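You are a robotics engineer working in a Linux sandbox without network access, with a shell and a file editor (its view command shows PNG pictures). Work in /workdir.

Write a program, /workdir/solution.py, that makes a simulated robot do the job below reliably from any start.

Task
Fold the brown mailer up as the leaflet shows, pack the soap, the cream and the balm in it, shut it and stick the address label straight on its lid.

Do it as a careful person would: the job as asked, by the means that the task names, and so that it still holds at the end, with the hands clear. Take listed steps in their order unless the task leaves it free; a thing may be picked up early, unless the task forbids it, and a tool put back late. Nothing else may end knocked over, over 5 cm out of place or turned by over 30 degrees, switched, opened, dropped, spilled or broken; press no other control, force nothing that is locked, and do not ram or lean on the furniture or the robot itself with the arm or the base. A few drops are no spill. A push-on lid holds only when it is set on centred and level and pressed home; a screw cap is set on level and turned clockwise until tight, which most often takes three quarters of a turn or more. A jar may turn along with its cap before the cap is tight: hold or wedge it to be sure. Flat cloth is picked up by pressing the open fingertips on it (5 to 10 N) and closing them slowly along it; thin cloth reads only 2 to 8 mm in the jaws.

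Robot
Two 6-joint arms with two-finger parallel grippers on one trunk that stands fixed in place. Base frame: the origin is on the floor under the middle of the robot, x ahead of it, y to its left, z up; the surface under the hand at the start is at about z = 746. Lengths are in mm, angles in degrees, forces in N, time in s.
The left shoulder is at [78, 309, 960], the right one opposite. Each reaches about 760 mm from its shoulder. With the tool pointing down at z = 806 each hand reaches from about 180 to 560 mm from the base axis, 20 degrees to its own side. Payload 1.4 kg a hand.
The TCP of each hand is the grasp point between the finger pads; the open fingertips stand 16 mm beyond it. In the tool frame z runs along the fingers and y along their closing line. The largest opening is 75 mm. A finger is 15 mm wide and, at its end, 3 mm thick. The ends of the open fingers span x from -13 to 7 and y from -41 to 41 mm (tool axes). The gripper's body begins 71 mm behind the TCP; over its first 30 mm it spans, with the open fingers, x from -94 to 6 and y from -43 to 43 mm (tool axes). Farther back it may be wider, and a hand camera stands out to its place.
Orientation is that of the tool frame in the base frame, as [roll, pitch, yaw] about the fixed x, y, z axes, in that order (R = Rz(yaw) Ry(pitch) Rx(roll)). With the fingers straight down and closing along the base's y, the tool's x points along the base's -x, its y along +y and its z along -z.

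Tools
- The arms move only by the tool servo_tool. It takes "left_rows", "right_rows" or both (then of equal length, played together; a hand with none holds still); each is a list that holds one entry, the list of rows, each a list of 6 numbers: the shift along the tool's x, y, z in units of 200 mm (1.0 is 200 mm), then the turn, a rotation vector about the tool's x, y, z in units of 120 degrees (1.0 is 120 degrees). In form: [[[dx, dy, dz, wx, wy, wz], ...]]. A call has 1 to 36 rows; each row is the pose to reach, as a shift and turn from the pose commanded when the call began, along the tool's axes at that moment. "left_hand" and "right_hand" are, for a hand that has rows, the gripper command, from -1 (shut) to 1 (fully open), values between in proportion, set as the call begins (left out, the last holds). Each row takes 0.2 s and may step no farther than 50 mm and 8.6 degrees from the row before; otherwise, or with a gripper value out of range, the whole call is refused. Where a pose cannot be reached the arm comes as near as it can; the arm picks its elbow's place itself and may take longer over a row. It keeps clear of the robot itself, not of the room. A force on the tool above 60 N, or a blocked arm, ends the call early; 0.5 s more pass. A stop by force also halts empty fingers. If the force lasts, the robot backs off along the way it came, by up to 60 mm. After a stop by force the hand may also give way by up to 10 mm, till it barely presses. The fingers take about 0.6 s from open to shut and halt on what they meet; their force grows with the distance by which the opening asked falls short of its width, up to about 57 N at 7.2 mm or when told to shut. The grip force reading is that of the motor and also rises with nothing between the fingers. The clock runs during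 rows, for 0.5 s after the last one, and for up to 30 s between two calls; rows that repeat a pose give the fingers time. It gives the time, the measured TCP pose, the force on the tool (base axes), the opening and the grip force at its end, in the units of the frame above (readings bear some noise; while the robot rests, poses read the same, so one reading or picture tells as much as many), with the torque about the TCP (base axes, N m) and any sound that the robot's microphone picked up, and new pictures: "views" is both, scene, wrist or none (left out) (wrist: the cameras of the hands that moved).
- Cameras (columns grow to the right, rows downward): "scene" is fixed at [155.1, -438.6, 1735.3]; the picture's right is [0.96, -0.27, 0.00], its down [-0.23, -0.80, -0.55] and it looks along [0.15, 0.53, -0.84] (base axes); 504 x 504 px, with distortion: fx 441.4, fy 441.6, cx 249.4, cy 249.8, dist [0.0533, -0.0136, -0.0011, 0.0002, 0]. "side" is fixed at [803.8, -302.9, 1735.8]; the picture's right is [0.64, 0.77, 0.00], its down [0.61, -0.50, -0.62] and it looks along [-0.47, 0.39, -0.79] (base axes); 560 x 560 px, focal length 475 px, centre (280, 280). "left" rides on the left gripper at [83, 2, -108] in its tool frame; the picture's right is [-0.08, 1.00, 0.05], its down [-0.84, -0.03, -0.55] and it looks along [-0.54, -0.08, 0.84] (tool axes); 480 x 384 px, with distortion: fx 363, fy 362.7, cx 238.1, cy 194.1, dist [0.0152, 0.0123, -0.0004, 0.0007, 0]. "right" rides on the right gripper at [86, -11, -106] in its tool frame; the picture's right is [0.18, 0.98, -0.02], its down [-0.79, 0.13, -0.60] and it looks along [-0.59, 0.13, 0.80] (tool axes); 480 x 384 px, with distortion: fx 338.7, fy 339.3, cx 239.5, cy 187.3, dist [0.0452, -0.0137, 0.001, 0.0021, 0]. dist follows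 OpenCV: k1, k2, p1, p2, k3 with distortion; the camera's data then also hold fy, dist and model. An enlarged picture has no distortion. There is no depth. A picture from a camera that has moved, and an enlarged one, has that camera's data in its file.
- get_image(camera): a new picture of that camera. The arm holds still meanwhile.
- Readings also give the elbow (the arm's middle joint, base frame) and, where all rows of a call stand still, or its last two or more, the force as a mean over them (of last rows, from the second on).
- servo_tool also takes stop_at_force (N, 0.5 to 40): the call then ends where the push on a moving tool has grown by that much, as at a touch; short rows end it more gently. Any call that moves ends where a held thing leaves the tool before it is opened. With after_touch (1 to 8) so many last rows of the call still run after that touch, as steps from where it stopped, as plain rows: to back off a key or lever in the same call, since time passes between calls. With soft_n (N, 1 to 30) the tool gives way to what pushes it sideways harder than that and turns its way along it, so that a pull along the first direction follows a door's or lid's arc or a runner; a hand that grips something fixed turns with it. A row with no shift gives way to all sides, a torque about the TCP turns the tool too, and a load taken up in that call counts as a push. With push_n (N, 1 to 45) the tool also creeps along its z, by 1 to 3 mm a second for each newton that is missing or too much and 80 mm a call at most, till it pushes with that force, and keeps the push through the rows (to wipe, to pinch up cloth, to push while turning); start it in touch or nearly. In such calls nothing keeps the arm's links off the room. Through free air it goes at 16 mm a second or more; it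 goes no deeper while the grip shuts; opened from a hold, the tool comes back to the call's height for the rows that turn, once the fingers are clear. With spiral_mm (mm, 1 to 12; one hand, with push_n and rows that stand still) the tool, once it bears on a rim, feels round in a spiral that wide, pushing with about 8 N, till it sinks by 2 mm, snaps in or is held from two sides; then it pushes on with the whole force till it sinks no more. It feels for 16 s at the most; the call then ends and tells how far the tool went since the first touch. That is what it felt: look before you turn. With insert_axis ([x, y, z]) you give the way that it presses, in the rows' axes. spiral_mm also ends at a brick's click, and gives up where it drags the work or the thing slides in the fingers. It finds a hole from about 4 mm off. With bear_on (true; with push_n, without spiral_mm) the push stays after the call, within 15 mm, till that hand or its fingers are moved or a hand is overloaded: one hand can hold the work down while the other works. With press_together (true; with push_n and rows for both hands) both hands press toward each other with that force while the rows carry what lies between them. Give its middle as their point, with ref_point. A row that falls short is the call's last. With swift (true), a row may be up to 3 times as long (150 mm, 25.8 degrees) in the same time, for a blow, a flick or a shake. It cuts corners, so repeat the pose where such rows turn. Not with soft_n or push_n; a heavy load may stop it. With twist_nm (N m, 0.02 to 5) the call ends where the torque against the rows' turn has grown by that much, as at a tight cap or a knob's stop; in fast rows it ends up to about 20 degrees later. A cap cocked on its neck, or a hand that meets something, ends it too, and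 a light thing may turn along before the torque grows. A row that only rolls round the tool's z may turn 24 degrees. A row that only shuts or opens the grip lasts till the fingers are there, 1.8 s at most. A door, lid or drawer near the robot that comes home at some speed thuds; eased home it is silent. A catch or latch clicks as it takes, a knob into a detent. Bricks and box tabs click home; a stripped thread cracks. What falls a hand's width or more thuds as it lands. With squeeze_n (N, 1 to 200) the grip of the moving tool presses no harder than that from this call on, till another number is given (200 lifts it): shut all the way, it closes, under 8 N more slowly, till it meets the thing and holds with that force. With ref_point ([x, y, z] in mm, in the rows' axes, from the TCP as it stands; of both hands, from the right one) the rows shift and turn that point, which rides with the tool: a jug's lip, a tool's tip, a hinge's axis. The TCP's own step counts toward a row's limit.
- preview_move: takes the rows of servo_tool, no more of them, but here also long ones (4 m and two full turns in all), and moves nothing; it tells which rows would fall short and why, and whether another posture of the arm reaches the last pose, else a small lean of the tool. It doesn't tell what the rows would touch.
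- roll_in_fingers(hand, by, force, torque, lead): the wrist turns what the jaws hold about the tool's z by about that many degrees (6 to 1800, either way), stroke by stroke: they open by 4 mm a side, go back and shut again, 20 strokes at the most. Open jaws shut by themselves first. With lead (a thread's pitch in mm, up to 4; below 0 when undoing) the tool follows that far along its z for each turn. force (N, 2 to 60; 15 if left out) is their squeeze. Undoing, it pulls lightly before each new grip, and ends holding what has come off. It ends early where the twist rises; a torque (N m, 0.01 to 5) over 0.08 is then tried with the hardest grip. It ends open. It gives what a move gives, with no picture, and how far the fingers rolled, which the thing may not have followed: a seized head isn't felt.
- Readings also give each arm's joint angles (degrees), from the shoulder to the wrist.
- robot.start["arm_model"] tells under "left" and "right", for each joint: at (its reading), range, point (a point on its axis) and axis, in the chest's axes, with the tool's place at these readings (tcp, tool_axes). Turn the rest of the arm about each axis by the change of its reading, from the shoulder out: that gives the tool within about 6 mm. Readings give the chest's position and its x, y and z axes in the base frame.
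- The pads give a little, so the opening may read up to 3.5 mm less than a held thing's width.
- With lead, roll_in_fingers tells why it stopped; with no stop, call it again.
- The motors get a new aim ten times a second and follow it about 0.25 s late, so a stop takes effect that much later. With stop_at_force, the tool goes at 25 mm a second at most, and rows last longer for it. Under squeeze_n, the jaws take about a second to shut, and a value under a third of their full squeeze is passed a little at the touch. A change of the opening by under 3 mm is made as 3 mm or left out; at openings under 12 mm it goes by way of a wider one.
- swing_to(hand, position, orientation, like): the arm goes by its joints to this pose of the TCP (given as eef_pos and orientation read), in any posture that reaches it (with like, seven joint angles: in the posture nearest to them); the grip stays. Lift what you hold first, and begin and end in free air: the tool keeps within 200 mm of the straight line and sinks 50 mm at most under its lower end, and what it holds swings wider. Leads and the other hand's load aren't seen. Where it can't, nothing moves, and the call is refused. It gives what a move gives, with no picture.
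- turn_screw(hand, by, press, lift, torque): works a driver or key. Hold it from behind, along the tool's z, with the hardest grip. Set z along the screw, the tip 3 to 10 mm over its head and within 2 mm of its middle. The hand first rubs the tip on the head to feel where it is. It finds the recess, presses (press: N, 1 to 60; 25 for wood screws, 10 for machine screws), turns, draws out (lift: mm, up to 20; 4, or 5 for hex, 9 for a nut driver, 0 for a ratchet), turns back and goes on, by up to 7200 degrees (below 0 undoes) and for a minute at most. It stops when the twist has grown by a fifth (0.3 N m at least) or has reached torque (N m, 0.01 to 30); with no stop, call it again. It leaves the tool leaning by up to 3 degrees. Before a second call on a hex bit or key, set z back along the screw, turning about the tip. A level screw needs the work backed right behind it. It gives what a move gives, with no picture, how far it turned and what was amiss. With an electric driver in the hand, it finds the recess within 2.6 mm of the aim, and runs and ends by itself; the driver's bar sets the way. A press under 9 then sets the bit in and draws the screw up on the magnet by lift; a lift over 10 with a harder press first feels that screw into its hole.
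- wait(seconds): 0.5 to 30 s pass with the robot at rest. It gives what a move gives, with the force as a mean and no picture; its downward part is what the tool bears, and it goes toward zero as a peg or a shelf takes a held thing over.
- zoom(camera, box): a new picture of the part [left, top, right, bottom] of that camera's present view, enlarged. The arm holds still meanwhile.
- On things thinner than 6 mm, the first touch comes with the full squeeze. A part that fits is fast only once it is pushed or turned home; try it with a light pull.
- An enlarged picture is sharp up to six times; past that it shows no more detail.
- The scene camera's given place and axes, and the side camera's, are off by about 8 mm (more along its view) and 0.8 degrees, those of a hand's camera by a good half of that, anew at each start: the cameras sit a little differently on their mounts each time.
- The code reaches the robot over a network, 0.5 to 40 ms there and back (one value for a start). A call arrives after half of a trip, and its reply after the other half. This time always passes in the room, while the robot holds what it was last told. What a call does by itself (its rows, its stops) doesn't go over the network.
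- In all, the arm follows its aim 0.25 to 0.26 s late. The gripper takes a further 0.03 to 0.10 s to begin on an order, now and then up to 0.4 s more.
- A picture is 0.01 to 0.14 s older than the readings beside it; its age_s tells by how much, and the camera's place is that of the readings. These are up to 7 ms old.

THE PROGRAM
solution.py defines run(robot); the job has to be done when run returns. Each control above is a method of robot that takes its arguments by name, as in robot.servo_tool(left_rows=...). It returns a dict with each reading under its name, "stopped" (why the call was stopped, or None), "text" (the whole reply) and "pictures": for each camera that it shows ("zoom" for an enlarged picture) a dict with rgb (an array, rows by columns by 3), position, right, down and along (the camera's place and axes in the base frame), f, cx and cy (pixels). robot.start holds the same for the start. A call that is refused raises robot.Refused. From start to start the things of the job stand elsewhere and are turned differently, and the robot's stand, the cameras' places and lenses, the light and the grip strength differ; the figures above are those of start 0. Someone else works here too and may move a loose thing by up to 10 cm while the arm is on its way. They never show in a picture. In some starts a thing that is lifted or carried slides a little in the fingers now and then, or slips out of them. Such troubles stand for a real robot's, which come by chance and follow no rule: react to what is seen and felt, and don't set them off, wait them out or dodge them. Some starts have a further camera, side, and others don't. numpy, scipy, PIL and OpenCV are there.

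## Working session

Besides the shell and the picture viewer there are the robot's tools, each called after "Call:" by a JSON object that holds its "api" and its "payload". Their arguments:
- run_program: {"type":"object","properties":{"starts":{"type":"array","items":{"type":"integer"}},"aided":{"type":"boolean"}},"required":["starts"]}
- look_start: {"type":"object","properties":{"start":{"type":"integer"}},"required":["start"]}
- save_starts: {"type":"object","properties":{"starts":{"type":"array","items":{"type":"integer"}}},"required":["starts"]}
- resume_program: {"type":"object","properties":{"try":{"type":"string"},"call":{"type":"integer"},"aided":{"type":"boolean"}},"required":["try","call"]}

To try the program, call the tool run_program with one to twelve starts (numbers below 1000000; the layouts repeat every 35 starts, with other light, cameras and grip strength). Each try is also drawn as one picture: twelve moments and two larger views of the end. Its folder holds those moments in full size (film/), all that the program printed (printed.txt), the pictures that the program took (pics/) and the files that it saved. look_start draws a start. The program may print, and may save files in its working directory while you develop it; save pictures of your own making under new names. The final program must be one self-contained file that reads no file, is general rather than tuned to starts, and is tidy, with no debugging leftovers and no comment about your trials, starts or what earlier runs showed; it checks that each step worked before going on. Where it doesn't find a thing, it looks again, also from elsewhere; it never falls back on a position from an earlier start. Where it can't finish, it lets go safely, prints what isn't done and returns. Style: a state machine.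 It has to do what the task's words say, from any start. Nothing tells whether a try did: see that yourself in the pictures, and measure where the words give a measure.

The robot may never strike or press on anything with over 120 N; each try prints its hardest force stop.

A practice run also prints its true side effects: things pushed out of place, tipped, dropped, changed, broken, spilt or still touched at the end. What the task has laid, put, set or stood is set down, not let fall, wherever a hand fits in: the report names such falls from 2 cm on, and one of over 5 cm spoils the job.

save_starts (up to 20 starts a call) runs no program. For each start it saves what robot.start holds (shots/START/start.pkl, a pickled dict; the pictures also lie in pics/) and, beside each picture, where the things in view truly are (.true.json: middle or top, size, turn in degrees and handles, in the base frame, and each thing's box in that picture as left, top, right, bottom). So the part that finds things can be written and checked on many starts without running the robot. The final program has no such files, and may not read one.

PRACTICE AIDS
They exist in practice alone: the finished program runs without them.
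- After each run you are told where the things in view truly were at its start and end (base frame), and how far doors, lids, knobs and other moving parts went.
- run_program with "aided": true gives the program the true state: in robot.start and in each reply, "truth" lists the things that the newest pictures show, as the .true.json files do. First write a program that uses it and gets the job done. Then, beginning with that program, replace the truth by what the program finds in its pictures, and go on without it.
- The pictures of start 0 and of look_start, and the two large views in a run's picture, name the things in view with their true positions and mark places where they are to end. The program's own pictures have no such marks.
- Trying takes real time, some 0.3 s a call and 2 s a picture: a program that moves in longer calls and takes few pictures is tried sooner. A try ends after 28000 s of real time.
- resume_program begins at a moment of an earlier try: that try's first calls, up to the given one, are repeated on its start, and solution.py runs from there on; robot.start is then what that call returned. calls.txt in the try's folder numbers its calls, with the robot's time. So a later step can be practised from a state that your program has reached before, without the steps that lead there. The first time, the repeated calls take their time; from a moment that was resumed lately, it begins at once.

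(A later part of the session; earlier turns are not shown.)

```bash
cd /workdir && cat tools/layouts.py | head -20; python3 - <<'E'
import json,glob
for f in glob.glob('/workdir/shots/31/pics/*scene*.true.json'):
    d=json.load(open(f)); 
    for t in (d if isinstance(d,list) else d['things']):
        print(t)
E
```

```text
from dev import *
def things(n):
    T={}
    for f in glob.glob(f'/workdir/shots/{n}/pics/*.true.json'):
        for t in json.load(open(f))['things']: T[t['name']]=t
    return T
if __name__=='__main__':
  ims=[]
  for n in range(35):
    T=things(n); k=.2
    im=np.full((int(720*k),int(1400*k),3),255,np.uint8)
    def px(p): p=np.array(p); return np.round(np.c_[(700-p[:,1])*k,(820-p[:,0])*k]*16).astype(np.int32)
    m=T['brown mailer']; M=placed(*m['centre'][:2],m['yaw']+90)
    for nme,p in PANELS.items(): cv2.fillPoly(im,[px(apply(M,np.c_[p.outline,0*p.outline[:,0]]))],(200,150,90) if nme!='bottom' else (150,100,50),cv2.LINE_AA,4)
    for nme,c in (('order board',(180,180,120)),('soap',(0,160,0)),('cream',(0,0,255)),('balm',(255,120,0)),('label feeder',(60,60,60)),('address label',(200,200,255))):
        if nme in T:
            t=T[nme]; P=placed(*t['centre'][:2],t['yaw']); a,b=np.array(t['size'][:2])/2
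            cv2.fillPoly(im,[px(apply(P,[(a,b,0),(-a,b,0),(-a,-b,0),(a,-b,0)]))],c,cv2.LINE_AA,4)
    for nme,t in T.items():
        if 'drawer' in nme:
{'name': 'brown mailer', 'centre': [376.0, -38.0, 746.0], 'size': [196.0, 113.0, 3.0], 'yaw': -91.0, 'tilt': 0, 'foot_top_z': [744.0, 747.0], 'box': [249, 241, 308, 306]}
{'name': 'soap', 'centre': [579.0, 367.0, 759.0], 'size': [78.0, 45.0, 18.0], 'yaw': -118.0, 'tilt': 0, 'foot_top_z': [750.0, 768.0], 'box': [109, 395, 165, 452]}
{'name': 'brown mailer inside', 'top': [380.0, -38.0, 747.0], 'size': [152.0, 86.0], 'yaw': -91.0}
{'name': 'cream', 'centre': [484.0, 358.0, 760.0], 'size': [104.0, 32.0, 19.0], 'yaw': 49.0, 'tilt': 0, 'foot_top_z': [750.0, 769.0], 'box': [165, 396, 230, 454]}
{'name': 'balm', 'centre': [420.0, 368.0, 759.0], 'size': [75.0, 23.0, 19.0], 'yaw': -140.0, 'tilt': 0, 'foot_top_z': [750.0, 769.0], 'box': [213, 414, 262, 455]}
{'name': 'address label', 'centre': [374.0, -398.0, 819.0], 'size': [76.0, 114.0, 0.0], 'yaw': -81.0, 'tilt': 0, 'foot_top_z': [819.0, 820.0], 'box': [268, 151, 315, 167]}
{'name': 'label feeder', 'centre': [399.0, -394.0, 782.0], 'size': [120.0, 118.0, 75.0], 'yaw': -81.0, 'tilt': 0, 'foot_top_z': [744.0, 819.0], 'box': [256, 149, 306, 196]}
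{'name': 'teal t-shirt', 'centre': [297.0, -599.0, 781.0], 'corners': [[406.0, -553.0, 750.0], [215.0, -549.0, 748.0], [188.0, -663.0, 749.0], [313.0, -679.0, 752.0]], 'top_z': 868.0, 'own_corners': [[291.0, -678.0, 746.0], [285.0, -605.0, 746.0], [393.0, -556.0, 745.0], [210.0, -647.0, 745.0]], 'lies_open': 0.19, 'neck': [315.0, -516.0, 749.0], 'box': [285, 106, 354, 163]}
{'name': 'brown mailer right inner wall', 'centre': [374.0, -237.0, 746.0], 'handles': [[374.0, -261.0, 746.0]], 'moves': 'turns', 'axis': [-1.0, 0.01, 0.0], 'pivot': [374.0, -206.0, 746.0], 'now': 0.0, 'shut_open': [90.0, 0.0], 'box': [263, 208, 307, 226]}
{'name': 'brown mailer right wall top', 'centre': [374.0, -203.0, 746.0], 'moves': 'turns', 'axis': [-1.0, 0.01, 0.0], 'pivot': [374.0, -199.0, 746.0], 'now': 0.0, 'shut_open': [90.0, 0.0], 'box': [263, 223, 307, 228]}
{'name': 'washcloth', 'centre': [508.0, -575.0, 766.0], 'corners': [[585.0, -532.0, 761.0], [467.0, -490.0, 756.0], [410.0, -638.0, 747.0], [520.0, -643.0, 760.0]], 'top_z': 806.0, 'own_corners': [[493.0, -622.0, 747.0], [571.0, -539.0, 747.0], [474.0, -552.0, 784.0], [410.0, -638.0, 747.0]], 'lies_open': 0.28, 'box': [217, 129, 283, 161]}
{'name': 'brown mailer right front ear', 'centre': [288.0, -157.0, 746.0], 'handles': [[292.0, -177.0, 746.0]], 'moves': 'turns', 'axis': [-1.0, 0.01, 0.0], 'pivot': [286.0, -132.0, 746.0], 'now': -0.0, 'shut_open': [90.0, 0.0], 'box': [309, 232, 334, 248]}
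{'name': 'brown mailer right outer wall', 'centre': [375.0, -168.0, 746.0], 'moves': 'turns', 'axis': [-1.0, 0.01, 0.0], 'pivot': [375.0, -136.0, 746.0], 'now': -0.0, 'shut_open': [90.0, 0.0], 'box': [259, 224, 309, 245]}
{'name': 'order board', 'centre': [484.0, 379.0, 747.0], 'size': [156.0, 286.0, 6.0], 'yaw': -88.0, 'tilt': 0, 'foot_top_z': [744.0, 750.0], 'box': [91, 391, 288, 499]}
{'name': 'brown mailer right back ear', 'centre': [462.0, -159.0, 746.0], 'handles': [[457.0, -179.0, 746.0]], 'moves': 'turns', 'axis': [-1.0, 0.01, 0.0], 'pivot': [464.0, -134.0, 746.0], 'now': 0.0, 'shut_open': [90.0, 0.0], 'box': [233, 226, 259, 241]}
{'name': 'left drawer of the table', 'centre': [431.0, 290.0, 649.0], 'handles': [[241.0, 303.0, 659.0]], 'moves': 'slides', 'axis': [-1.0, 0.07, 0.0], 'now': 0.0, 'shut_open': [0.0, 310.0]}
```

View /workdir/start0/pics/000_scene.png

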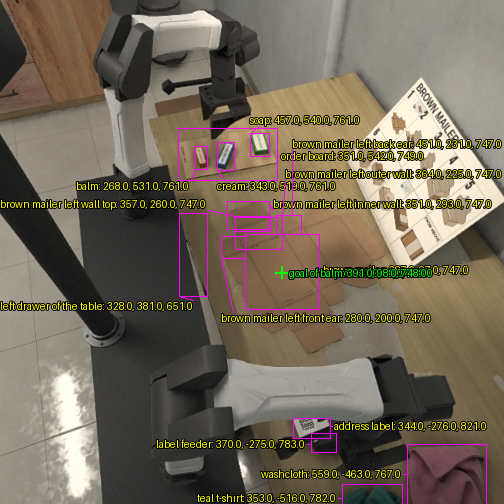

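```bash
cd /workdir && cat >> src/z_dev.py <<'E'
def true_obstacles(job, n=31):
    T = {'goods': ((484, 365, -88), (55, 130, 26)), 'feeder': ((399, -394, -81), (60, 59, 76)), 'leaflet': ((740, -40, 0), (50, 200, 200))}
    job.obstacles = {k: (placed(*p), vec(*h)) for k, (p, h) in T.items()}
E
cat > exp/e10.py <<'E'
def main(robot):
    job=revive(Mover,robot); rig=job.rig; true_obstacles(job)
    M=job.place; h='left'; flap={'left outer':9,'left inner':11}
    job.angles={'bottom':22,'front':22,**flap}
    def stop(a,u,v,off=0):
        a={**flap,'front':30,**a}; p,n=job.face('lid',(u,v,-off),a); return Stop(p,-n,a)
    W={'left wing':40}
    stops=[stop({'bottom':22,'front':22,**W},138,78),stop({'back':48,**W},153,78),stop({'back':65,'left wing':20},153,78),stop({'back':82},153,78)]
    P=job.plan(h,stops,mate=False)
    out=M[:3,1]
    job.go(h,shifted(P[0],80*out-8*EZ),0,[shifted(P[0],-8*EZ),P[0]]); st(job,'rod',h)
    job.lift_off('right',12)
    job.angles={'bottom':22,'front':22,**flap}
    pose=tip_pose(apply(M,(-10,-35,THICK+1)),M[:3,:3]@leaning(-120,20,180))
    job.go('right',shifted(pose,40*EZ),0,[pose],30); rig.press('right',-20*EZ); st(job,'down','right')
    rig.line(h,P[1:],60); st(job,'82',h); snap(job,230)
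    rig.line(h,[P[2],P[1]],60); st(job,'48',h)
    job.angles={'back':48,'front':30,**flap}
    job.lift_off('right',12); st(job,'free','right')
    job.hold('right',-10,-145,22,[{'front':30,'back':b} for b in (100,120,140)]); st(job,'hold','right')
    checkpoint(job,'back48')
    P=job.plan(h,stops[1:]+[stop({'back':b},153,v) for b,v in ((100,78),(120,78),(142,78))])
    rig.line(h,P,60); st(job,'140',h); snap(job,230)
    rig.call('wait',seconds=7); st(job,'waited',h)
    rig.line(h,P[-2:0:-1],60); st(job,'back',h); snap(job,230)
    checkpoint(job,'back up')
E
tools/bm e10 030_start31/ck_85.pkl
```

```text
[85 0s] plan left ['90/88/-162', '81/77/-162', '81/77/-162', '74/66/-162'] [0.7 0.7 0.6 0.4]
[96 17s] hold right -85/33/162 0.00
[98 21s] == CHECKPOINT back48 TRUE 
[98 21s] plan left ['81/77/-162', '81/77/-162', '74/66/-162', '69/55/-162', '69/55/-162', '69/55/-162'] [0.7 0.6 0.4 0.3 0.3 0.3]
[105 28s] == CHECKPOINT back up TRUE 
[105 28s] wall 2 cpu 5
```

Call:
{"api": "resume_program", "payload": {"try": "030_start31", "call": 85, "aided": true}}

```text
start 31: the program ran to its end; ended at 157 s after 20 calls; force stops 0; side effects: order right side is still touched; order flap is still touched; picture: runs/031_start31/film.png
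truly, at the start (base frame, mm): brown mailer middle [376.0, -38.0, 746.0], turned -91.0 degrees; soap middle [579.0, 367.0, 759.0], turned -118.0 degrees; brown mailer inside top [380.0, -38.0, 747.0], turned -91.0 degrees; cream middle [484.0, 358.0, 760.0], turned 49.0 degrees; balm middle [420.0, 368.0, 759.0], turned -140.0 degrees; address label middle [374.0, -398.0, 819.0], turned -81.0 degrees; label feeder middle [399.0, -394.0, 782.0], turned -81.0 degrees; teal t-shirt middle [297.0, -599.0, 781.0], its own corners (two of the hem, then the upper outer ends) [[291.0, -678.0, 746.0], [285.0, -605.0, 746.0], [393.0, -556.0, 745.0], [210.0, -647.0, 745.0]], the middle of its top edge [315.0, -516.0, 749.0], 19% lying open; brown mailer right inner wall middle [374.0, -237.0, 746.0], turned to 0.0 degrees (shut 90.0, open 0.0); brown mailer right wall top middle [374.0, -203.0, 746.0], turned to 0.0 degrees (shut 90.0, open 0.0); washcloth middle [508.0, -575.0, 766.0], its own corners [[493.0, -622.0, 747.0], [571.0, -539.0, 747.0], [474.0, -552.0, 784.0], [410.0, -638.0, 747.0]], 28% lying open; brown mailer right front ear middle [288.0, -157.0, 746.0], turned to -0.0 degrees (shut 90.0, open 0.0); brown mailer right outer wall middle [375.0, -168.0, 746.0], turned to -0.0 degrees (shut 90.0, open 0.0); order board middle [484.0, 379.0, 747.0], turned -88.0 degrees; brown mailer right back ear middle [462.0, -159.0, 746.0], turned to 0.0 degrees (shut 90.0, open 0.0); left drawer of the table middle [431.0, 290.0, 649.0], slid to 0.0 (shut 0.0, open 310.0)
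truly, at the end (base frame, mm): brown mailer middle [309.0, -59.0, 746.0], turned -69.0 degrees; soap middle [579.0, 367.0, 759.0], turned -118.0 degrees; brown mailer inside top [313.0, -57.0, 747.0], turned -69.0 degrees; cream middle [484.0, 358.0, 760.0], turned 49.0 degrees; balm middle [420.0, 368.0, 759.0], turned -140.0 degrees; address label middle [374.0, -398.0, 819.0], turned -81.0 degrees; brown mailer right outer wall middle [356.0, -180.0, 746.0], turned to -0.0 degrees (shut 90.0, open 0.0); brown mailer right wall top middle [369.0, -212.0, 746.0], turned to 0.3 degrees (shut 90.0, open 0.0); brown mailer tuck flap middle [515.0, 21.0, 862.0], turned to -0.0 degrees (shut 90.0, open 0.0); brown mailer right inner wall middle [382.0, -244.0, 746.0], turned to -0.0 degrees (shut 90.0, open 0.0); brown mailer lid middle [452.0, -3.0, 813.0], turned to 1.3 degrees (shut 90.0, open 0.0); brown mailer right front ear middle [275.0, -201.0, 760.0], turned to 1.3 degrees (shut 90.0, open 0.0); brown mailer left lid wing middle [412.0, 99.0, 814.0], turned to 1.4 degrees (shut 90.0, open 0.0); brown mailer right back ear middle [429.0, -141.0, 763.0], turned to 0.7 degrees (shut 90.0, open 0.0); brown mailer back wall middle [386.0, -29.0, 764.0], turned to 34.3 degrees (shut 90.0, open 0.0); brown mailer left back ear middle [342.0, 83.0, 762.0], turned to -1.5 degrees (shut 90.0, open 0.0)
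truly, parts that move: brown mailer right inner wall turns from 90 (shut) to 0 (open) degrees: 0 at the start, 0 to 0 on the way, -0 at the end; brown mailer right wall top turns from 90 (shut) to 0 (open) degrees: 0 at the start, 0 to 0.3 on the way, 0.3 at the end; brown mailer right front ear turns from 90 (shut) to 0 (open) degrees: -0 at the start, -1.7 to 1.9 on the way, 1.3 at the end; brown mailer right outer wall turns from 90 (shut) to 0 (open) degrees: -0 at the start, -0 to 4.4 on the way, -0 at the end; brown mailer right back ear turns from 90 (shut) to 0 (open) degrees: 0 at the start, -0.4 to 0.7 on the way, 0.7 at the end; left drawer of the table slides from 0 (shut) to 310 (open) mm: 0 at the start, 0 to 0 on the way, 0 at the end; right drawer of the table slides from 0 (shut) to 310 (open) mm: 0 at the start, 0 to 0 on the way, 0 at the end; brown mailer left inner wall turns from 90 (shut) to 0 (open) degrees: 0 at the start, 0 to 24.3 on the way, 11.2 at the end
```

```bash
cd /workdir && tools/n && python3 tools/show.py -c 3 -s 400
```

```text
[85 0s] plan left ['90/88/-162', '81/77/-162', '81/77/-162', '74/66/-162'] [0.7 0.7 0.6 0.4]
[86 124s] rod l at [126. 79.3 63.4] err [-0.4 1.3 -4.6] F [ 0.2 -0.5 -3.2] w 0.00 box[371, -38, 769] yaw0 tilt24 front=24 Router=4 Louter=9
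[90 132s] down r at [ -8.9 -37.3 -0.9] err [ 1.1 -2.3 -4.9] F [ 3.6 -0.5 18.6] w 0.00 box[378, -38, 746] yaw-1 tilt0 Llid wing=8 front=26 back=47 lid=4 Rfront ear=1 Louter=8
[91 134s] 82 l at [84.8 81.7 88.6] err [ 7.2 3.7 -7.3] F [-4.4 -0.9 -0.6] w 0.00 box[377, -37, 746] yaw0 tilt0 Llid wing=2 Lback ear=-6 back=76 front=26 lid=4 Rfront ear=1 Louter=7
[94 136s] 48 l at [128.1 79.4 66.6] err [ 1.2 1.4 -1.3] F [-4.7 -0.9 1. ] w 0.00 box[377, -37, 746] yaw0 tilt0 Llid wing=4 Lback ear=-2 front=26 back=48 lid=3 Rfront ear=1
[96 138s] free r at [ -9.6 -37.3 14.9] err [ 0.4 -2.3 -1.1] F [ 0.5 0.5 -1.9] w 0.00 box[346, -50, 746] yaw9 tilt0 Llid wing=2 back=35 lid=1 front=26 Lback ear=-2 Rfront ear=1
[96 138s] hold right -85/33/162 0.00
[98 141s] hold r at [ -11.4 -148.4 -0.2] err [-1.4 -3.4 -5.5] F [-1.6 1.9 20.3] w 0.00 box[345, -51, 746] yaw9 tilt0 Llid wing=2 lid=1 Rfront ear=1 Lback ear=-2 back=35
[98 141s] == CHECKPOINT back48 box[345, -51, 746] yaw9 tilt0 Llid wing=2 lid=1 Rfront ear=1 Lback ear=-2 back=35
[98 141s] plan left ['81/77/-162', '81/77/-162', '74/66/-162', '69/55/-162', '69/55/-162', '69/55/-162'] [0.7 0.6 0.4 0.3 0.3 0.3]
[99 146s] 140 l at [-9.4 79.8 60.9] err [ 7.8 1.8 -3. ] F [ 7.6 0.7 -3.3] w 0.00 box[309, -59, 750] yaw21 tilt2 Router=2 Llid wing=1 Lback ear=-4 Rfront ear=1 back=63 lid=1 Louter=7
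[102 154s] waited l at [-9.8 79.9 60.3] err [ 7.4 1.9 -3.5] F [ 2.8 1. -1.7] w 0.00 box[308, -59, 750] yaw22 tilt2 Router=2 Llid wing=1 Lback ear=-4 Rfront ear=1 back=62 lid=1 Louter=7
[103 157s] back l at [104.1 77.9 84.2] err [-0.1 -0.1 -1.5] F [ 6.3 0.1 -2.1] w 0.00 box[309, -59, 746] yaw21 tilt0 lid=1 Rfront ear=1 Llid wing=1 back=34 Lback ear=-2
[105 157s] == CHECKPOINT back up box[309, -59, 746] yaw21 tilt0 lid=1 Rfront ear=1 Llid wing=1 back=34 Lback ear=-2
[105 157s] wall 66 cpu 3
/workdir/runs/031_start31 6
```

View /workdir/view/a.png

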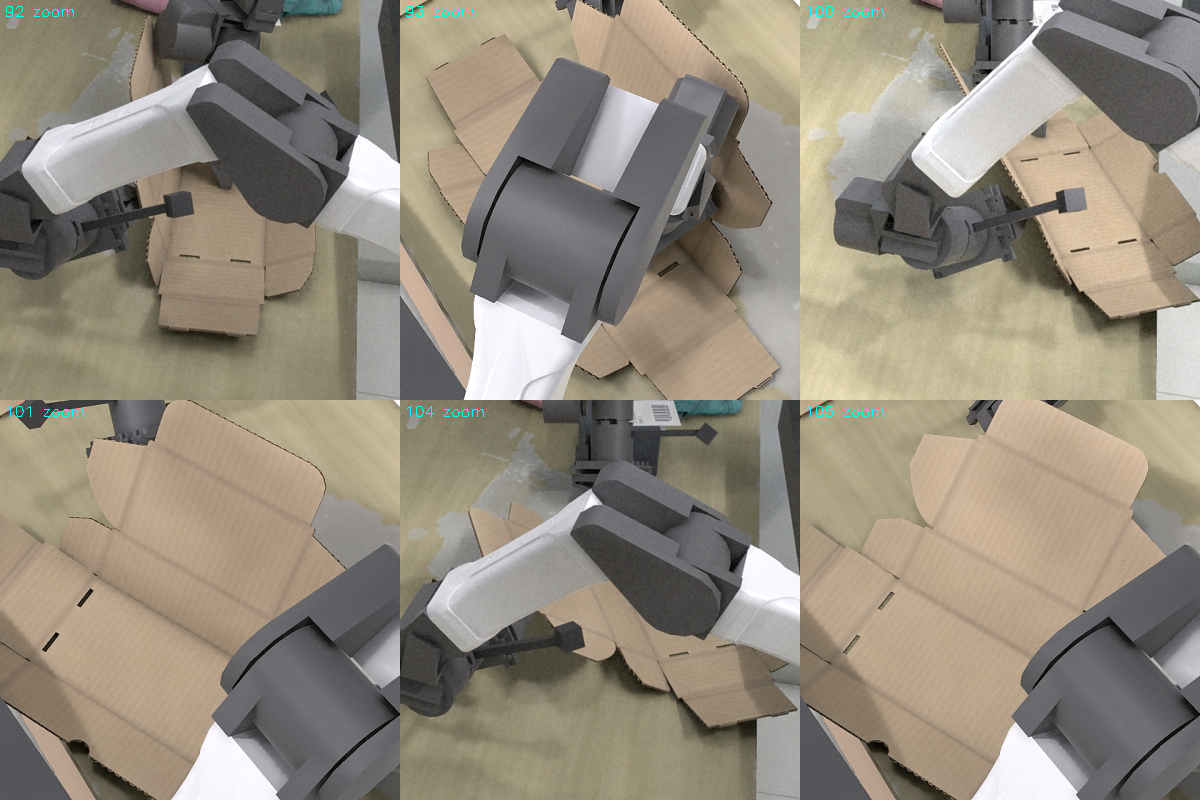

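```bash
cd /workdir; cd tools; python3 layouts.py
```

```text
(no output)
```

View /workdir/view/a.png

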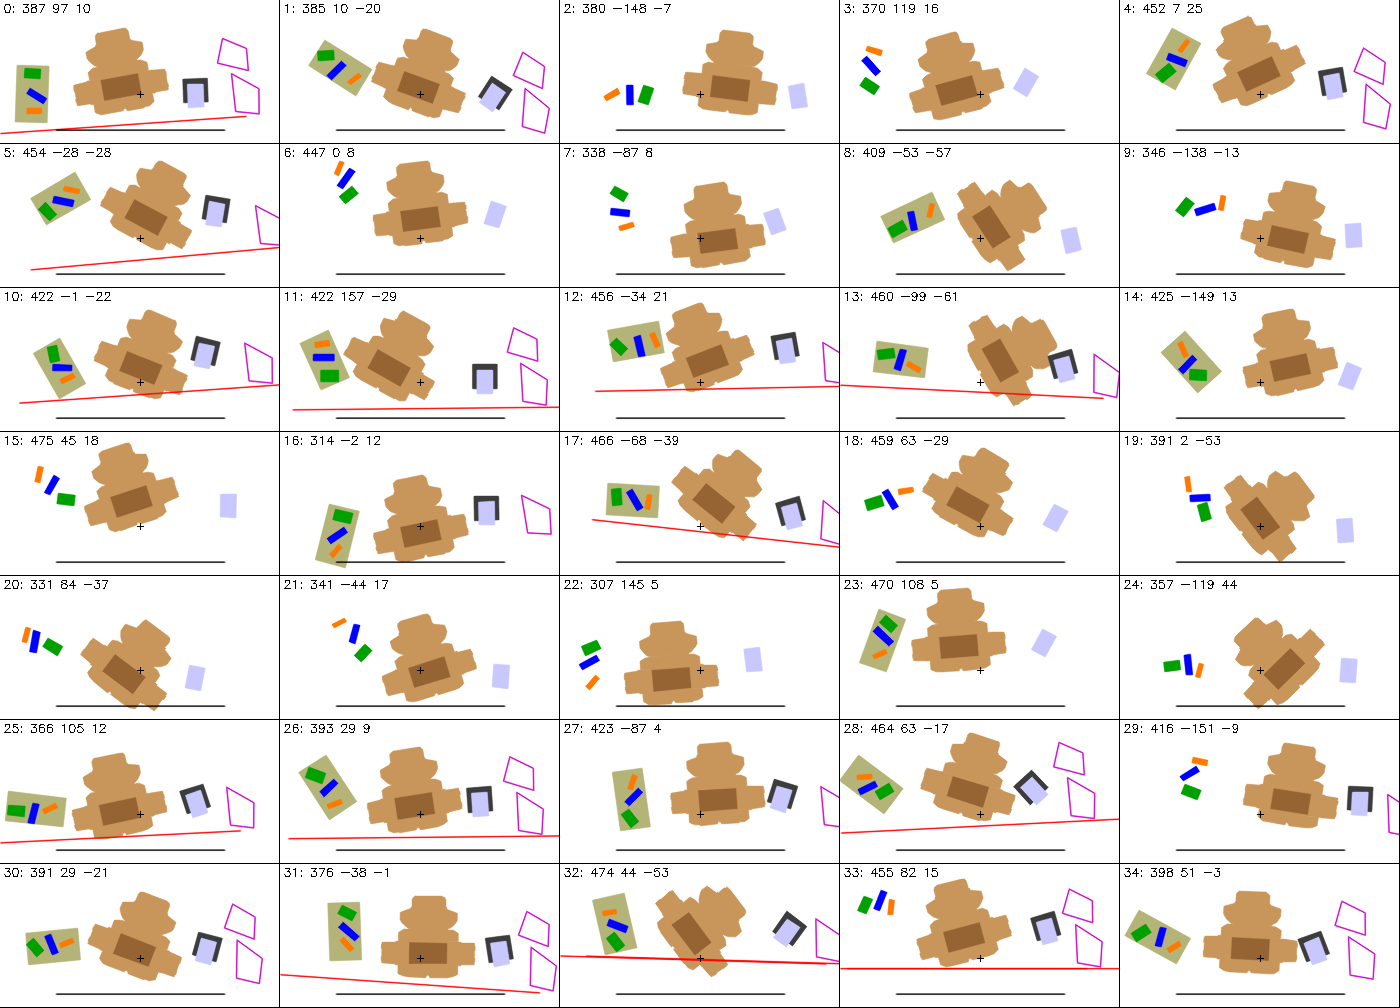

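```bash
cd /workdir && python3 - <<'E'
s=open('src/f_moves.py').read()
a=s.index("    def hold(self"); 
s=s[:a]+'''    def rim(self, panel, point, heading, angles=None):
        """A frame on a panel's edge: x along the edge, y outward, z off the inner face."""
        return self.panel(panel, angles) @ placed(*point, heading - 90)

    def shape(self, changes):
        return {**self.angles, **changes}

    def hold(self, hand, u, v, force, shapes=(), opening=0.0):
        """Press the mailer on the table, clear of the shapes that it is to take. Open fingers keep it from turning."""
        stop = Stop(apply(self.place, (u, v, THICK)), EZ, self.angles)
        turns = self.place[:3, :3] @ (STANCES if opening else LEANINGS[LEANINGS[:, 2, 2] < -0.7])
        poses = stop.poses(turns)
        strain = np.max([self.strain(hand, poses, self.shape(a), opening, mate=False) for a in shapes or [{}]], 0)
        centres, radii, _ = body_spheres(self.arms[hand], poses, opening)
        across = (radii - SIGN[hand] * (apply(inv(self.place), centres)[..., 1] - v)).max(1)
        cost = 3 * strain ** 2 + across / 60 + 2 * (1 + turns[:, 2, 2])
        pose = poses[cost.argmin()]
        note("hold", hand, lean_of(inv(self.place) @ pose), strain[cost.argmin()])  # TRACE
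        if strain[cost.argmin()] >= 1.3:
            raise Failure(f"the {hand} hand has no room to hold the mailer")
        raised = math.sin(math.radians(self.angles.get("bottom", 0))) * max(u + DEPTH, 0)
        self.go(hand, shifted(pose, (20 + raised) * EZ), opening, [pose], 40)
        self.rig.press(hand, -force * EZ)

    def lift_off(self, hand, height=25):
        self.rig.press(hand, np.zeros(3), 2)
        self.rig.line(hand, [shifted(self.arms[hand].goal, height * EZ)], 60)

    def shove(self, hand, poses, pushes, speed=60, grip=None):
        """Go through the poses while the fingertips exert the push that belongs to each."""
        arm = self.arms[hand]
        path, forces = [arm.goal], [arm.push]
        for pose, push in zip(poses, pushes):
            leg = through(path[-1], [pose], speed)
            path += leg
            forces += list(np.linspace(forces[-1], push, len(leg) + 1)[1:])
        if not self.rig.play({hand: path[1:]}, None if grip is None else {hand: grip}, {hand: forces[1:]}):
            raise Failure(f"the {hand} hand was stopped")
'''
s=s.replace('''class Mover(Bench):''','''def fork(rim, way, opening, tilt, lean=0.0, out=0.0, up=0.0, depth=0.0):
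    """Tool pose astride an edge, which lies so deep on the outer finger's pad. At tilt 90 the fingers
    run along the panel; way tells on which side the camera is."""
    r = rot(EX, -tilt) @ rot(EY, lean) @ leaning(0, 0, 180 if way > 0 else 0)
    return rim @ frame(r, vec(0, out, up) - r @ vec(0, way * opening / 2, TIP[2] - depth))


class Mover(Bench):''')
open('src/f_moves.py','w').write(s)
s=open('src/d_plan.py').read()
s=s.replace('''LEANINGS = all_leanings()
''','''LEANINGS = all_leanings()
STANCES = np.array([leaning(spin, tilt, spin) for spin in range(0, 360, 10) for tilt in range(-30, 31, 10)])
''')
open('src/d_plan.py','w').write(s)
E
cat > src/h_walls.py <<'E'
from f_moves import *  # DEV


# ---------------------------------------------------------------- front and back walls, ears

OVERBEND = 140.0


class WallFolder(Mover):
    """Card springs back by about two fifths, so each crease is held far beyond square until it sets."""

    def flap_rim(self, side, u, outer=0.0, roll=0.0):
        angles = {side + " outer": outer, side + " top": roll / 2, side + " inner": roll / 2}
        return self.rim(side + " inner", (u, SIGN[side] * INNER_END), SIGN[side] * 90, angles)

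    def pry(self, hand):
        """Get a fingertip under the side flap: rub its edge up a little, then slide in along the table."""
        arm, way, opening = self.arms[hand], SIGN[hand], 50
        rim, spot = self.flap_rim(hand, -2), vec(0, way * opening / 2, TIP[2])
        inward = -rim[:3, 1]

        def at(out, up, tilt):
            return fork(rim, way, opening, tilt, 0, out, up + 1.9 * math.sin(math.radians(tilt)))

        def table():
            self.rig.press(hand, -3 * EZ, 2)
            return apply(arm.pose, spot)[2] - apply(arm.goal, spot)[2] + 0.3

        self.go(hand, at(5, 22, 12), opening, [at(5, 0, 12)], 40)
        z = table()
        steps = ([(5, 0.6, 0, 0)] * 2 + [(3, 0.6, 0, 0), (1, 0.6, 1, 0)] + [(-0.5, 0.6, 2, 0)] * 2
                 + [(-0.5, 0, 2.5, -4)] * 2 + [(-0.5, 0, 4.5, -1)] * 2 + [(-0.5, k, 4.5, 0.3) for k in (3, 6, 9, 12, 12)])
        self.rig.play({hand: [at(out, z + up, 12) for out, up, _, _ in steps]}, None,
                      {hand: [push * inward + lift * EZ for _, _, push, lift in steps]})
        st(self, "rubbed", hand, spot)  # TRACE
        self.rig.line(hand, [at(6, 11, 12), at(6, 8, 45), at(6, 0, 45)], 50)
        z = table()
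        self.rig.play({hand: [at(out, z, 45) for out in (6, 4, 2, 0, -2, -4, -6, -7)]}, None,
                      {hand: [0 * inward, inward, 2 * inward - 0.3 * EZ]})
        st(self, "wedged", hand, spot)  # TRACE

    def tipping(self, angle):
        return self.panel("bottom", {"bottom": angle}) @ inv(self.place)

    def tip_up(self):
        """Take the left flap and swing the blank up round its front crease, so that the lid leaves the table."""
        hand, swing = "left", 65

        def grasp(roll, lean, opening=THICK):
            return fork(self.flap_rim(hand, 28, 0, roll), 1, opening, 90, lean, depth=24)

        roll, lean = self.choose(
            hand, [(abs(r - 60) / 200 + abs(b) / 100, (r, b)) for r in range(40, 91, 10) for b in range(-10, 31, 10)],
            [(lambda r, b, a=a: self.tipping(a) @ grasp(r, b), {}, THICK) for a in (0, 20, 40, swing)], mate=False)
        self.pry(hand)
        self.rig.line(hand, [fork(self.flap_rim(hand, -2), 1, 50, 48, 0, -18, 9),
                             shifted(grasp(40, lean, 50), -9 * EZ)], 40)
        st(self, "under", hand)  # TRACE
        self.rig.play({hand: [shifted(grasp(40, lean, w), -k * EZ)
                              for w, k in ((34, 9), (18, 9), (3, 8), (3, 4), (3, 0))]}, {hand: 0})
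        st(self, "gripped", hand)  # TRACE
        if self.arms[hand].opening < 1:
            raise Failure("the side flap did not come off the table")
        self.rig.line(hand, [grasp(r, lean) for r in np.arange(40, roll + 1, 10)], 50)
        self.lift_off("right", 12)
        self.hold("right", -88, -45, 18, [{}, {"bottom": swing, "front": swing}])
        self.rig.line(hand, [self.tipping(a) @ grasp(roll, lean) for a in np.arange(5, swing + 1, 5)], 60)
        st(self, "swung", hand)  # TRACE
        self.rig.call("wait", seconds=6)
        self.rig.line(hand, [self.tipping(a) @ grasp(roll, lean) for a in np.arange(swing - 5, 24, -5)], 60)
        self.rig.grip(hand, 30)
        self.rig.line(hand, [self.arms[hand].goal @ frame(p=(0, 0, -50))])
        st(self, "released", hand)  # TRACE

    def behind(self, panel, point, changes):
        """A stop on the outer face of a panel, in the shape that the mailer has after these changes."""
        angles = self.shape(changes)
        place, normal = self.face(panel, (*point, 0), angles)
        return Stop(place, -normal, angles)

    def raise_back(self):
        """Prop the lid on the left fingers, press the bottom down and swing the back wall upright."""
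        stops = [self.behind("lid", (138, 78), {"left wing": 40})] + [
            self.behind("lid", (150, 78), {"bottom": 0, "back": a, "left wing": w})
            for a, w in ((48, 40), (65, 20), (82, 0), (98, 0))]
        poses = self.plan("left", stops, mate=False)
        low = shifted(poses[0], -10 * EZ)
        self.go("left", shifted(low, 80 * self.place[:3, 1]), 0, [low, shifted(low, 6 * EZ)])
        self.lift_off("right", 12)
        self.hold("right", -12, -35, 22, [{"bottom": 0, "back": a} for a in (50, 100)])
        self.shove("left", poses[1:], [-2 * s.normal for s in stops[1:]])
        st(self, "raised", "left")  # TRACE
        self.rig.call("wait", seconds=6)
        self.rig.line("left", poses[-2:0:-1] + [shifted(poses[1], 8 * stops[1].normal)], 80)
        self.lift_off("right", 12)
        st(self, "let go", "left")  # TRACE

    def crease(self, hand, name, point, force, end=OVERBEND, panel=None):
        """Push on a panel's outer face until its crease is at the end angle, let it set, and ease it back."""
        now = self.angles.get(name, 0.0)
        steps = np.linspace(now, end, 1 + math.ceil((end - now) / 24))
        stops = [self.behind(panel or name, point, {name: a}) for a in steps]
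        poses = self.plan(hand, stops)
        self.go(hand, shifted(poses[0], 12 * stops[0].normal), 0)
        self.shove(hand, poses, [-force * s.normal * min(1, (a - now) / 90) for s, a in zip(stops, steps)])
        st(self, name, hand)  # TRACE
        self.rig.call("wait", seconds=9)
        st(self, name, hand)  # TRACE
        rest = max(0, np.searchsorted(steps, 0.6 * end) - 1)
        self.rig.line(hand, poses[rest:-1][::-1] + [shifted(poses[rest], 8 * stops[rest].normal)], 80)
        self.angles[name] = 0.59 * end
        st(self, name, hand)  # TRACE

    def set_back(self):
        self.hold("right", 0, -152, 22, [{"back": a} for a in (100, 120, 142)] + [{"front": 142}], 70)
        self.crease("left", "back", (134, 70), 4.5, 143, "lid")

    def set_front(self):
        """Ramp the front wall up on an open finger, then push it on over with the fingertip."""
        hand, opening = "left", 30
        crease = self.rim("bottom", (-DEPTH, 45), 180)
        steps = [(72, 10, 0, 0), (40, 10, 0, 1), (24, 18, 60, 2), (14, 38, 75, 3)] + [
            (52 * math.cos(math.radians(a)), 52 * math.sin(math.radians(a)), a, 5.5) for a in (95, 110, 125, 143)]
        way, tilt, lean = self.choose(
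            hand, [(abs(t - 32) / 40 + abs(b) / 100, (w, t, b)) for w in (1, -1) for t in (20, 26, 32) for b in (-20, 0, 20)],
            [(lambda w, t, b, y=y, z=z: fork(crease, w, opening, t, b, y, z), self.shape({"front": 0}), opening)
             for y, z, _, _ in steps[::3] + steps[-1:]])
        poses = [fork(crease, way, opening, tilt, lean, y, z) for y, z, _, _ in steps]
        self.go(hand, shifted(poses[0], 40 * EZ), opening, [poses[0]])
        self.shove(hand, poses, [f * self.panel("front", {"front": a})[:3, 2] for _, _, a, f in steps])
        st(self, "front", hand)  # TRACE
        self.rig.call("wait", seconds=9)
        st(self, "front", hand)  # TRACE
        self.rig.line(hand, poses[-2:3:-1] + [fork(crease, way, opening, tilt, lean, 16, 52),
                                              fork(crease, way, opening, tilt, lean, 30, 85)], 80)
        self.angles["front"] = 83
        st(self, "front", hand)  # TRACE

    def fold_ears(self, side):
        s = SIGN[side]
        self.hold(other(side), -8, -45 * s, 20)
        for wall, u in (("back", 96), ("front", -96)):
            self.crease(side, f"{side} {wall} ear", (u, s * 135), 2.5, 143)
E
cat >> src/z_dev.py <<'E'
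def true_look(job):
    job.rig.call('wait', seconds=0.5)
    if DEV['truth'] is None: return
    job.angles.update(true_angles())
    t = [t for t in DEV['truth'] if t['name'] == 'brown mailer'][0]
    job.angles['bottom'] = t['tilt']
    if t['tilt'] < 3:
        p = true_place(job); d = gap(job.place, p)
        if np.abs(d[:2]).max() > 2.5 or abs(d[5]) > 1.2: job.place = p
        note('look', d[[0, 1, 5]], tr())
E
cat > exp/e11.py <<'E'
def main(robot):
    job=revive(WallFolder,robot); rig=job.rig; true_obstacles(job)
    job.tip_up(); job.angles={'bottom':23,'front':23,'left inner':12}; true_look(job); checkpoint(job,'tipped')
    job.raise_back(); job.angles.update(bottom=0,back=55); true_look(job); checkpoint(job,'raised')
    job.set_back(); true_look(job); checkpoint(job,'back')
    job.set_front(); job.lift_off('right'); true_look(job); snap(job,230); checkpoint(job,'front')
    job.fold_ears('left'); job.lift_off('right'); true_look(job); checkpoint(job,'left ears')
    job.park('right'); job.fold_ears('right'); job.lift_off('left'); job.park('right'); job.park('left'); true_look(job); snap(job,230); checkpoint(job,'ears')
E
sed -i "s/s.r\[h+'_grip_width'\]=37.5\*(k\[h+'_hand'\]+1)/s.r[h+'_grip_width']=max(2,37.5*(k[h+'_hand']+1))/" tools/mock.py
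tools/bm e11 024_start31/ck_61.pkl 31 30
```

```text
y", line 1382, in main
    job.set_back(); true_look(job); checkpoint(job,'back')
  File "solution.py", line 1257, in set_back
    self.crease("left", "back", (134, 70), 4.5, 143, "lid")
  File "solution.py", line 1244, in crease
    poses = self.plan(hand, stops)
  File "solution.py", line 1064, in plan
    raise Failure(f"the {hand} hand has no room for its move")
sol.Failure: the left hand has no room for its move
[61 0s] choose left (40, 10) [0.  0.  0.  0.4]
[72 19s] hold right -98/44/-108 0.00
[80 32s] == CHECKPOINT tipped TRUE 
[80 32s] plan left ['90/88/-162', '81/77/-162', '81/77/-162', '74/66/-162', '74/66/-162'] [0.7 0.7 0.6 0.4 0.4]
[83 38s] hold right -115/44/-36 0.09
[91 50s] == CHECKPOINT raised TRUE 
[91 50s] hold right -90/20/90 0.53
[93 58s] Traceback (most recent call last):
  File "solution.py", line 1357, in run
    main(robot)
  File "solution.py", line 1382, in main
    job.set_back(); true_look(job); checkpoint(job,'back')
  File "solution.py", line 1257, in set_back
    self.crease("left", "back", (134, 70), 4.5, 143, "lid")
  File "solution.py", line 1244, in crease
    poses = self.plan(hand, stops)
  File "solution.py", line 1064, in plan
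    raise Failure(f"the {hand} hand has no room for its move")
sol.Failure: the left hand has no room for its move
[93 58s] wall 2 cpu 4
```

```bash
cd /workdir && python3 - <<'E'
s=open('src/f_moves.py').read()
s=s.replace('''            good = np.flatnonzero(strain < 1)
            if not len(good):
''','''            good = np.flatnonzero(strain < 1.4)
            if not len(good):
                note("no room at", len(trail), strain.min(), self.strain(hand, poses, stop.angles, opening, stop.skip, False).min())  # TRACE
''').replace("strain[good] ** 2 / (1.1 - strain[good])","2 * strain[good] ** 2 / (1.5 - strain[good])")
open('src/f_moves.py','w').write(s)
E
tools/bm e11 024_start31/ck_61.pkl 31 22
```

```text
[61 0s] choose left (40, 10) [0.  0.  0.  0.4]
[72 19s] hold right -98/44/-108 0.00
[80 32s] == CHECKPOINT tipped TRUE 
[80 32s] plan left ['90/88/-162', '81/77/-162', '81/77/-162', '74/66/-162', '74/66/-162'] [0.7 0.7 0.6 0.4 0.4]
[83 38s] hold right -115/44/-36 0.09
[91 50s] == CHECKPOINT raised TRUE 
[91 50s] hold right -90/20/90 0.53
[93 58s] plan left ['81/77/-162', '74/66/-162', '69/55/-162', '69/55/-162', '69/55/-162'] [1.1 0.5 0.3 0.3 0.3]
[98 64s] == CHECKPOINT back TRUE 
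[98 64s] choose left (-1, 20, 0) [0.4 0.  0.  0.2]
[108 82s] == CHECKPOINT front TRUE 
[108 82s] hold right -148/33/180 0.47
[110 87s] plan left ['65/44/-126', '65/44/-126', '65/44/-126', '82/44/-126', '98/44/-126', '115/44/-126', '125/55/-126'] [0.4 0.3 0.3 0.3 0.2 0.2 0.3]
[114 100s] plan left ['169/33/-108', '148/33/-108', '127/33/-108', '106/33/-108', '98/44/-108', '98/44/-108', '98/44/-108'] [0.5 0.3 0.3 0.3 0.3 0.3 0.3]
[121 111s] == CHECKPOINT left ears TRUE 
[122 113s] hold left 106/33/108 0.29
[124 122s] plan right ['-65/44/108', '-65/44/108', '-65/44/108', '-82/44/108', '-98/44/108', '-115/44/108', '-131/44/108'] [0.4 0.3 0.3 0.3 0.3 0.2 0.3]
[128 130s] plan right ['-115/44/90', '-115/44/90', '-115/44/90', '-98/44/90', '-98/44/90', '-82/44/90', '-82/44/90'] [0.5 0.3 0.3 0.3 0.3 0.3 0.3]
[139 147s] == CHECKPOINT ears TRUE 
[139 147s] wall 9 cpu 17
```

Call:
{"api": "resume_program", "payload": {"try": "024_start31", "call": 61, "aided": true}}

```text
start 31: the program ran to its end; ended at 174 s after 38 calls; force stops 0; side effects: order right dust is still touched; order right roll is still touched; picture: runs/032_start31/film.png
truly, at the start (base frame, mm): brown mailer middle [376.0, -38.0, 746.0], turned -91.0 degrees; soap middle [579.0, 367.0, 759.0], turned -118.0 degrees; brown mailer inside top [380.0, -38.0, 747.0], turned -91.0 degrees; cream middle [484.0, 358.0, 760.0], turned 49.0 degrees; balm middle [420.0, 368.0, 759.0], turned -140.0 degrees; address label middle [374.0, -398.0, 819.0], turned -81.0 degrees; label feeder middle [399.0, -394.0, 782.0], turned -81.0 degrees; teal t-shirt middle [297.0, -599.0, 781.0], its own corners (two of the hem, then the upper outer ends) [[291.0, -678.0, 746.0], [285.0, -605.0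, 746.0], [393.0, -556.0, 745.0], [210.0, -647.0, 745.0]], the middle of its top edge [315.0, -516.0, 749.0], 19% lying open; brown mailer right inner wall middle [374.0, -237.0, 746.0], turned to 0.0 degrees (shut 90.0, open 0.0); brown mailer right wall top middle [374.0, -203.0, 746.0], turned to 0.0 degrees (shut 90.0, open 0.0); washcloth middle [508.0, -575.0, 766.0], its own corners [[493.0, -622.0, 747.0], [571.0, -539.0, 747.0], [474.0, -552.0, 784.0], [410.0, -638.0, 747.0]], 28% lying open; brown mailer right front ear middle [288.0, -157.0, 746.0], turned to -0.0 degrees (shut 90.0, open 0.0); brown mailer right outer wall middle [375.0, -168.0, 746.0], turned to -0.0 degrees (shut 90.0, open 0.0); order board middle [484.0, 379.0, 747.0], turned -88.0 degrees; brown mailer right back ear middle [462.0, -159.0, 746.0], turned to 0.0 degrees (shut 90.0, open 0.0); left drawer of the table middle [431.0, 290.0, 649.0], slid to 0.0 (shut 0.0, open 310.0)
truly, at the end (base frame, mm): brown mailer middle [351.0, -36.0, 746.0], turned -82.0 degrees; soap middle [579.0, 367.0, 759.0], turned -118.0 degrees; cream middle [484.0, 358.0, 760.0], turned 49.0 degrees; balm middle [420.0, 368.0, 759.0], turned -140.0 degrees; address label middle [374.0, -398.0, 819.0], turned -81.0 degrees; brown mailer right wall top middle [373.0, -199.0, 746.0], turned to 0.0 degrees (shut 90.0, open 0.0); brown mailer right outer wall middle [368.0, -165.0, 746.0], turned to -0.0 degrees (shut 90.0, open 0.0); brown mailer right inner wall middle [377.0, -233.0, 746.0], turned to 0.1 degrees (shut 90.0, open 0.0); brown mailer right back ear middle [415.0, -149.0, 775.0], turned to -0.8 degrees (shut 90.0, open 0.0); brown mailer left back ear middle [383.0, 89.0, 775.0], turned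 to 0.0 degrees (shut 90.0, open 0.0); brown mailer right front ear middle [285.0, -166.0, 760.0], turned to 1.3 degrees (shut 90.0, open 0.0); brown mailer left lid wing middle [358.0, 76.0, 859.0], turned to 1.3 degrees (shut 90.0, open 0.0); brown mailer back wall middle [398.0, -30.0, 776.0], turned to 106.4 degrees (shut 90.0, open 0.0); brown mailer right lid wing middle [387.0, -142.0, 859.0], turned to 1.0 degrees (shut 90.0, open 0.0); brown mailer lid middle [373.0, -33.0, 858.0], turned to 1.8 degrees (shut 90.0, open 0.0); brown mailer left outer wall middle [334.0, 93.0, 746.0], turned to 0.1 degrees (shut 90.0, open 0.0)
truly, parts that move: brown mailer right inner wall turns from 90 (shut) to 0 (open) degrees: 0 at the start, 0 to 0.1 on the way, 0.1 at the end; brown mailer right wall top turns from 90 (shut) to 0 (open) degrees: 0 at the start, 0 to 0.3 on the way, 0 at the end; brown mailer right front ear turns from 90 (shut) to 0 (open) degrees: -0 at the start, -0 to 3 on the way, 1.3 at the end; brown mailer right outer wall turns from 90 (shut) to 0 (open) degrees: -0 at the start, -0 to 5 on the way, -0 at the end; brown mailer right back ear turns from 90 (shut) to 0 (open) degrees: 0 at the start, -0.8 to 0 on the way, -0.8 at the end; left drawer of the table slides from 0 (shut) to 310 (open) mm: 0 at the start, 0 to 0 on the way, 0 at the end; right drawer of the table slides from 0 (shut) to 310 (open) mm: 0 at the start, 0 to 0 on the way, 0 at the end; brown mailer left inner wall turns from 90 (shut) to 0 (open) degrees: 0 at the start, 0 to 16.2 on the way, 4.5 at the end
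^^^^^^^^^^
        [(lambda w, t, b, y=y, z=z: fork(crease, w, opening, t, b, y, z), self.shape({"front": 0}), opening)
        ^^^^^^^^^^^^^^^^^^^^^^^^^^^^^^^^^^^^^^^^^^^^^^^^^^^^^^^^^^^^^^^^^^^^^^^^^^^^^^^^^^^^^^^^^^^^^^^^^^^^
         for y, z, _, _ in steps[::3] + steps[-1:]])
         ^^^^^^^^^^^^^^^^^^^^^^^^^^^^^^^^^^^^^^^^^^^
  File "solution.py", line 1094, in choose
    raise Failure(f"the {hand} hand has no room for its move")
<run_path>.Failure: the left hand has no room for its move
```

```bash
cd /workdir && tools/n | grep -v "plan \|CHECK" | sed 's/ F \[[^]]*\]//'; ls $(tools/last)/*.pkl; python3 tools/show.py -c 4 -s 330
```

```text
[61 0s] choose left (40, 10) [0. 0. 0. 0.4]
[64 88s] rubbed l at [ -1.8 227.1 13.1] err [ 0.2 -1.9 1.2] w 50.30 box[376, -38, 746] yaw-1 tilt0 Linner=2 Ltop=2 Louter=4
[67 93s] wedged l at [ -2.9 220.6 1.9] err [-0.9 -1.9 0.8] w 50.30 box[376, -38, 746] yaw-1 tilt0 Linner=1 Ltop=1 Louter=3
[68 95s] under l at [ 21.1 185.5 32.4] err [-2.8 4. -4.6] w 50.30 box[376, -39, 746] yaw-1 tilt0 Linner=5 Ltop=6 Louter=10
[69 96s] gripped l at [ 22.7 187.6 29.6] err [-1.1 -9. 1.5] w 2.00 box[377, -38, 746] yaw-1 tilt0 Linner=16 Ltop=12 Louter=10
[72 99s] hold right -98/44/-108 0.00
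[75 107s] swung l at [-50.6 192.7 86. ] err [-4. -4. 0.5] w 2.00 box[345, -33, 798] yaw1 tilt63 Linner=16 Ltop=11 front=63 Louter=10 Router=2 Lfront ear=-4
[79 119s] released l at [ 0.1 234.8 91.8] err [ 0.6 0.5 -0.1] w 30.00 box[373, -33, 767] yaw0 tilt22 front=22 Linner=4 Router=2 Louter=2
[83 126s] hold right -115/44/-36 0.09
[86 134s] raised l at [50.6 77.6 92.1] err [-0.2 -0.4 -3.1] w 0.00 box[373, -32, 746] yaw4 tilt0 Llid wing=1 lid=3 front=27 back=92 Rfront ear=1
[90 145s] let go l at [134.1 77.2 63.5] err [ 3.3 -0.8 3.2] w 0.00 box[371, -34, 746] yaw4 tilt0 Llid wing=1 front=27 Rfront ear=1 back=46
[91 146s] look [ 0. -1. 4.] box[371, -34, 746] yaw4 tilt0 Llid wing=1 front=27 Rfront ear=1 back=46
[91 146s] hold right -90/20/90 0.57
[96 161s] back l at [ 7.2 70.2 57. ] err [10.6 0.2 6.1] w 0.00 box[351, -36, 746] yaw8 tilt0 Llid wing=1 back=114 lid=-11 Rfront ear=1
[97 171s] back l at [ 0. 69. 53.1] err [ 3.4 -1. 2.2] w 0.00 box[351, -36, 746] yaw8 tilt0 Llid wing=1 back=121
[98 173s] back l at [78.2 69.5 76.5] err [-0.8 -0.5 -0.9] w 0.00 box[351, -36, 746] yaw8 tilt0 Rfront ear=1 Llid wing=1 back=106 lid=2
[99 174s] look [-20. -2. 4.] box[351, -36, 746] yaw8 tilt0 Rfront ear=1 Llid wing=1 back=106 lid=2
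[99 174s] choose left (-1, 20, 20) [1.5 0. 0.6 1.4]
[99 174s] Traceback (most recent call last):
 File "solution.py", line 1358, in run
 main(robot)
 File "solution.py", line 1384, in main
 job.set_front(); job.lift_off('right'); true_look(job); snap(job,230); checkpoint(job,'front')
 File "solution.py", line 1266, in set_front
 way, tilt, lean = self.choose(
 hand, [(abs(t - 32) / 40 + abs(b) / 100, (w, t, b)) for w in (1, -1) for t in (20, 26, 32) for b in (-20, 0, 20)],
 [(lambda w, t, b, y=y, z=z: fork(crease, w, opening, t, b, y, z), self.shape({"front": 0}), opening)
 for y, z, _, _ in steps[::3] + steps[-1:]])
 File "solution.py", line 1094, in choose
 raise Failure(f"the {hand} hand has no room for its move")
<run_path>.Failure: the left hand has no room for its move
[99 174s] wall 141 cpu 3
/workdir/runs/032_start31/ck_80.pkl
/workdir/runs/032_start31/ck_91.pkl
/workdir/runs/032_start31/ck_99.pkl
/workdir/runs/032_start31/log.pkl
/workdir/runs/032_start31 0Traceback (most recent call last):
  File "/workdir/tools/show.py", line 14, in <module>
    print(run,len(ims)); sheet(ims,min(a.c,len(ims)),'/workdir/view/a.png')
                         ~~~~~^^^^^^^^^^^^^^^^^^^^^^^^^^^^^^^^^^^^^^^^^^^^^
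  File "/workdir/tools/sheet.py", line 4, in sheet
    h=max(i.shape[0] for i in ims); w=max(i.shape[1] for i in ims)
ValueError: max() iterable argument is empty
```

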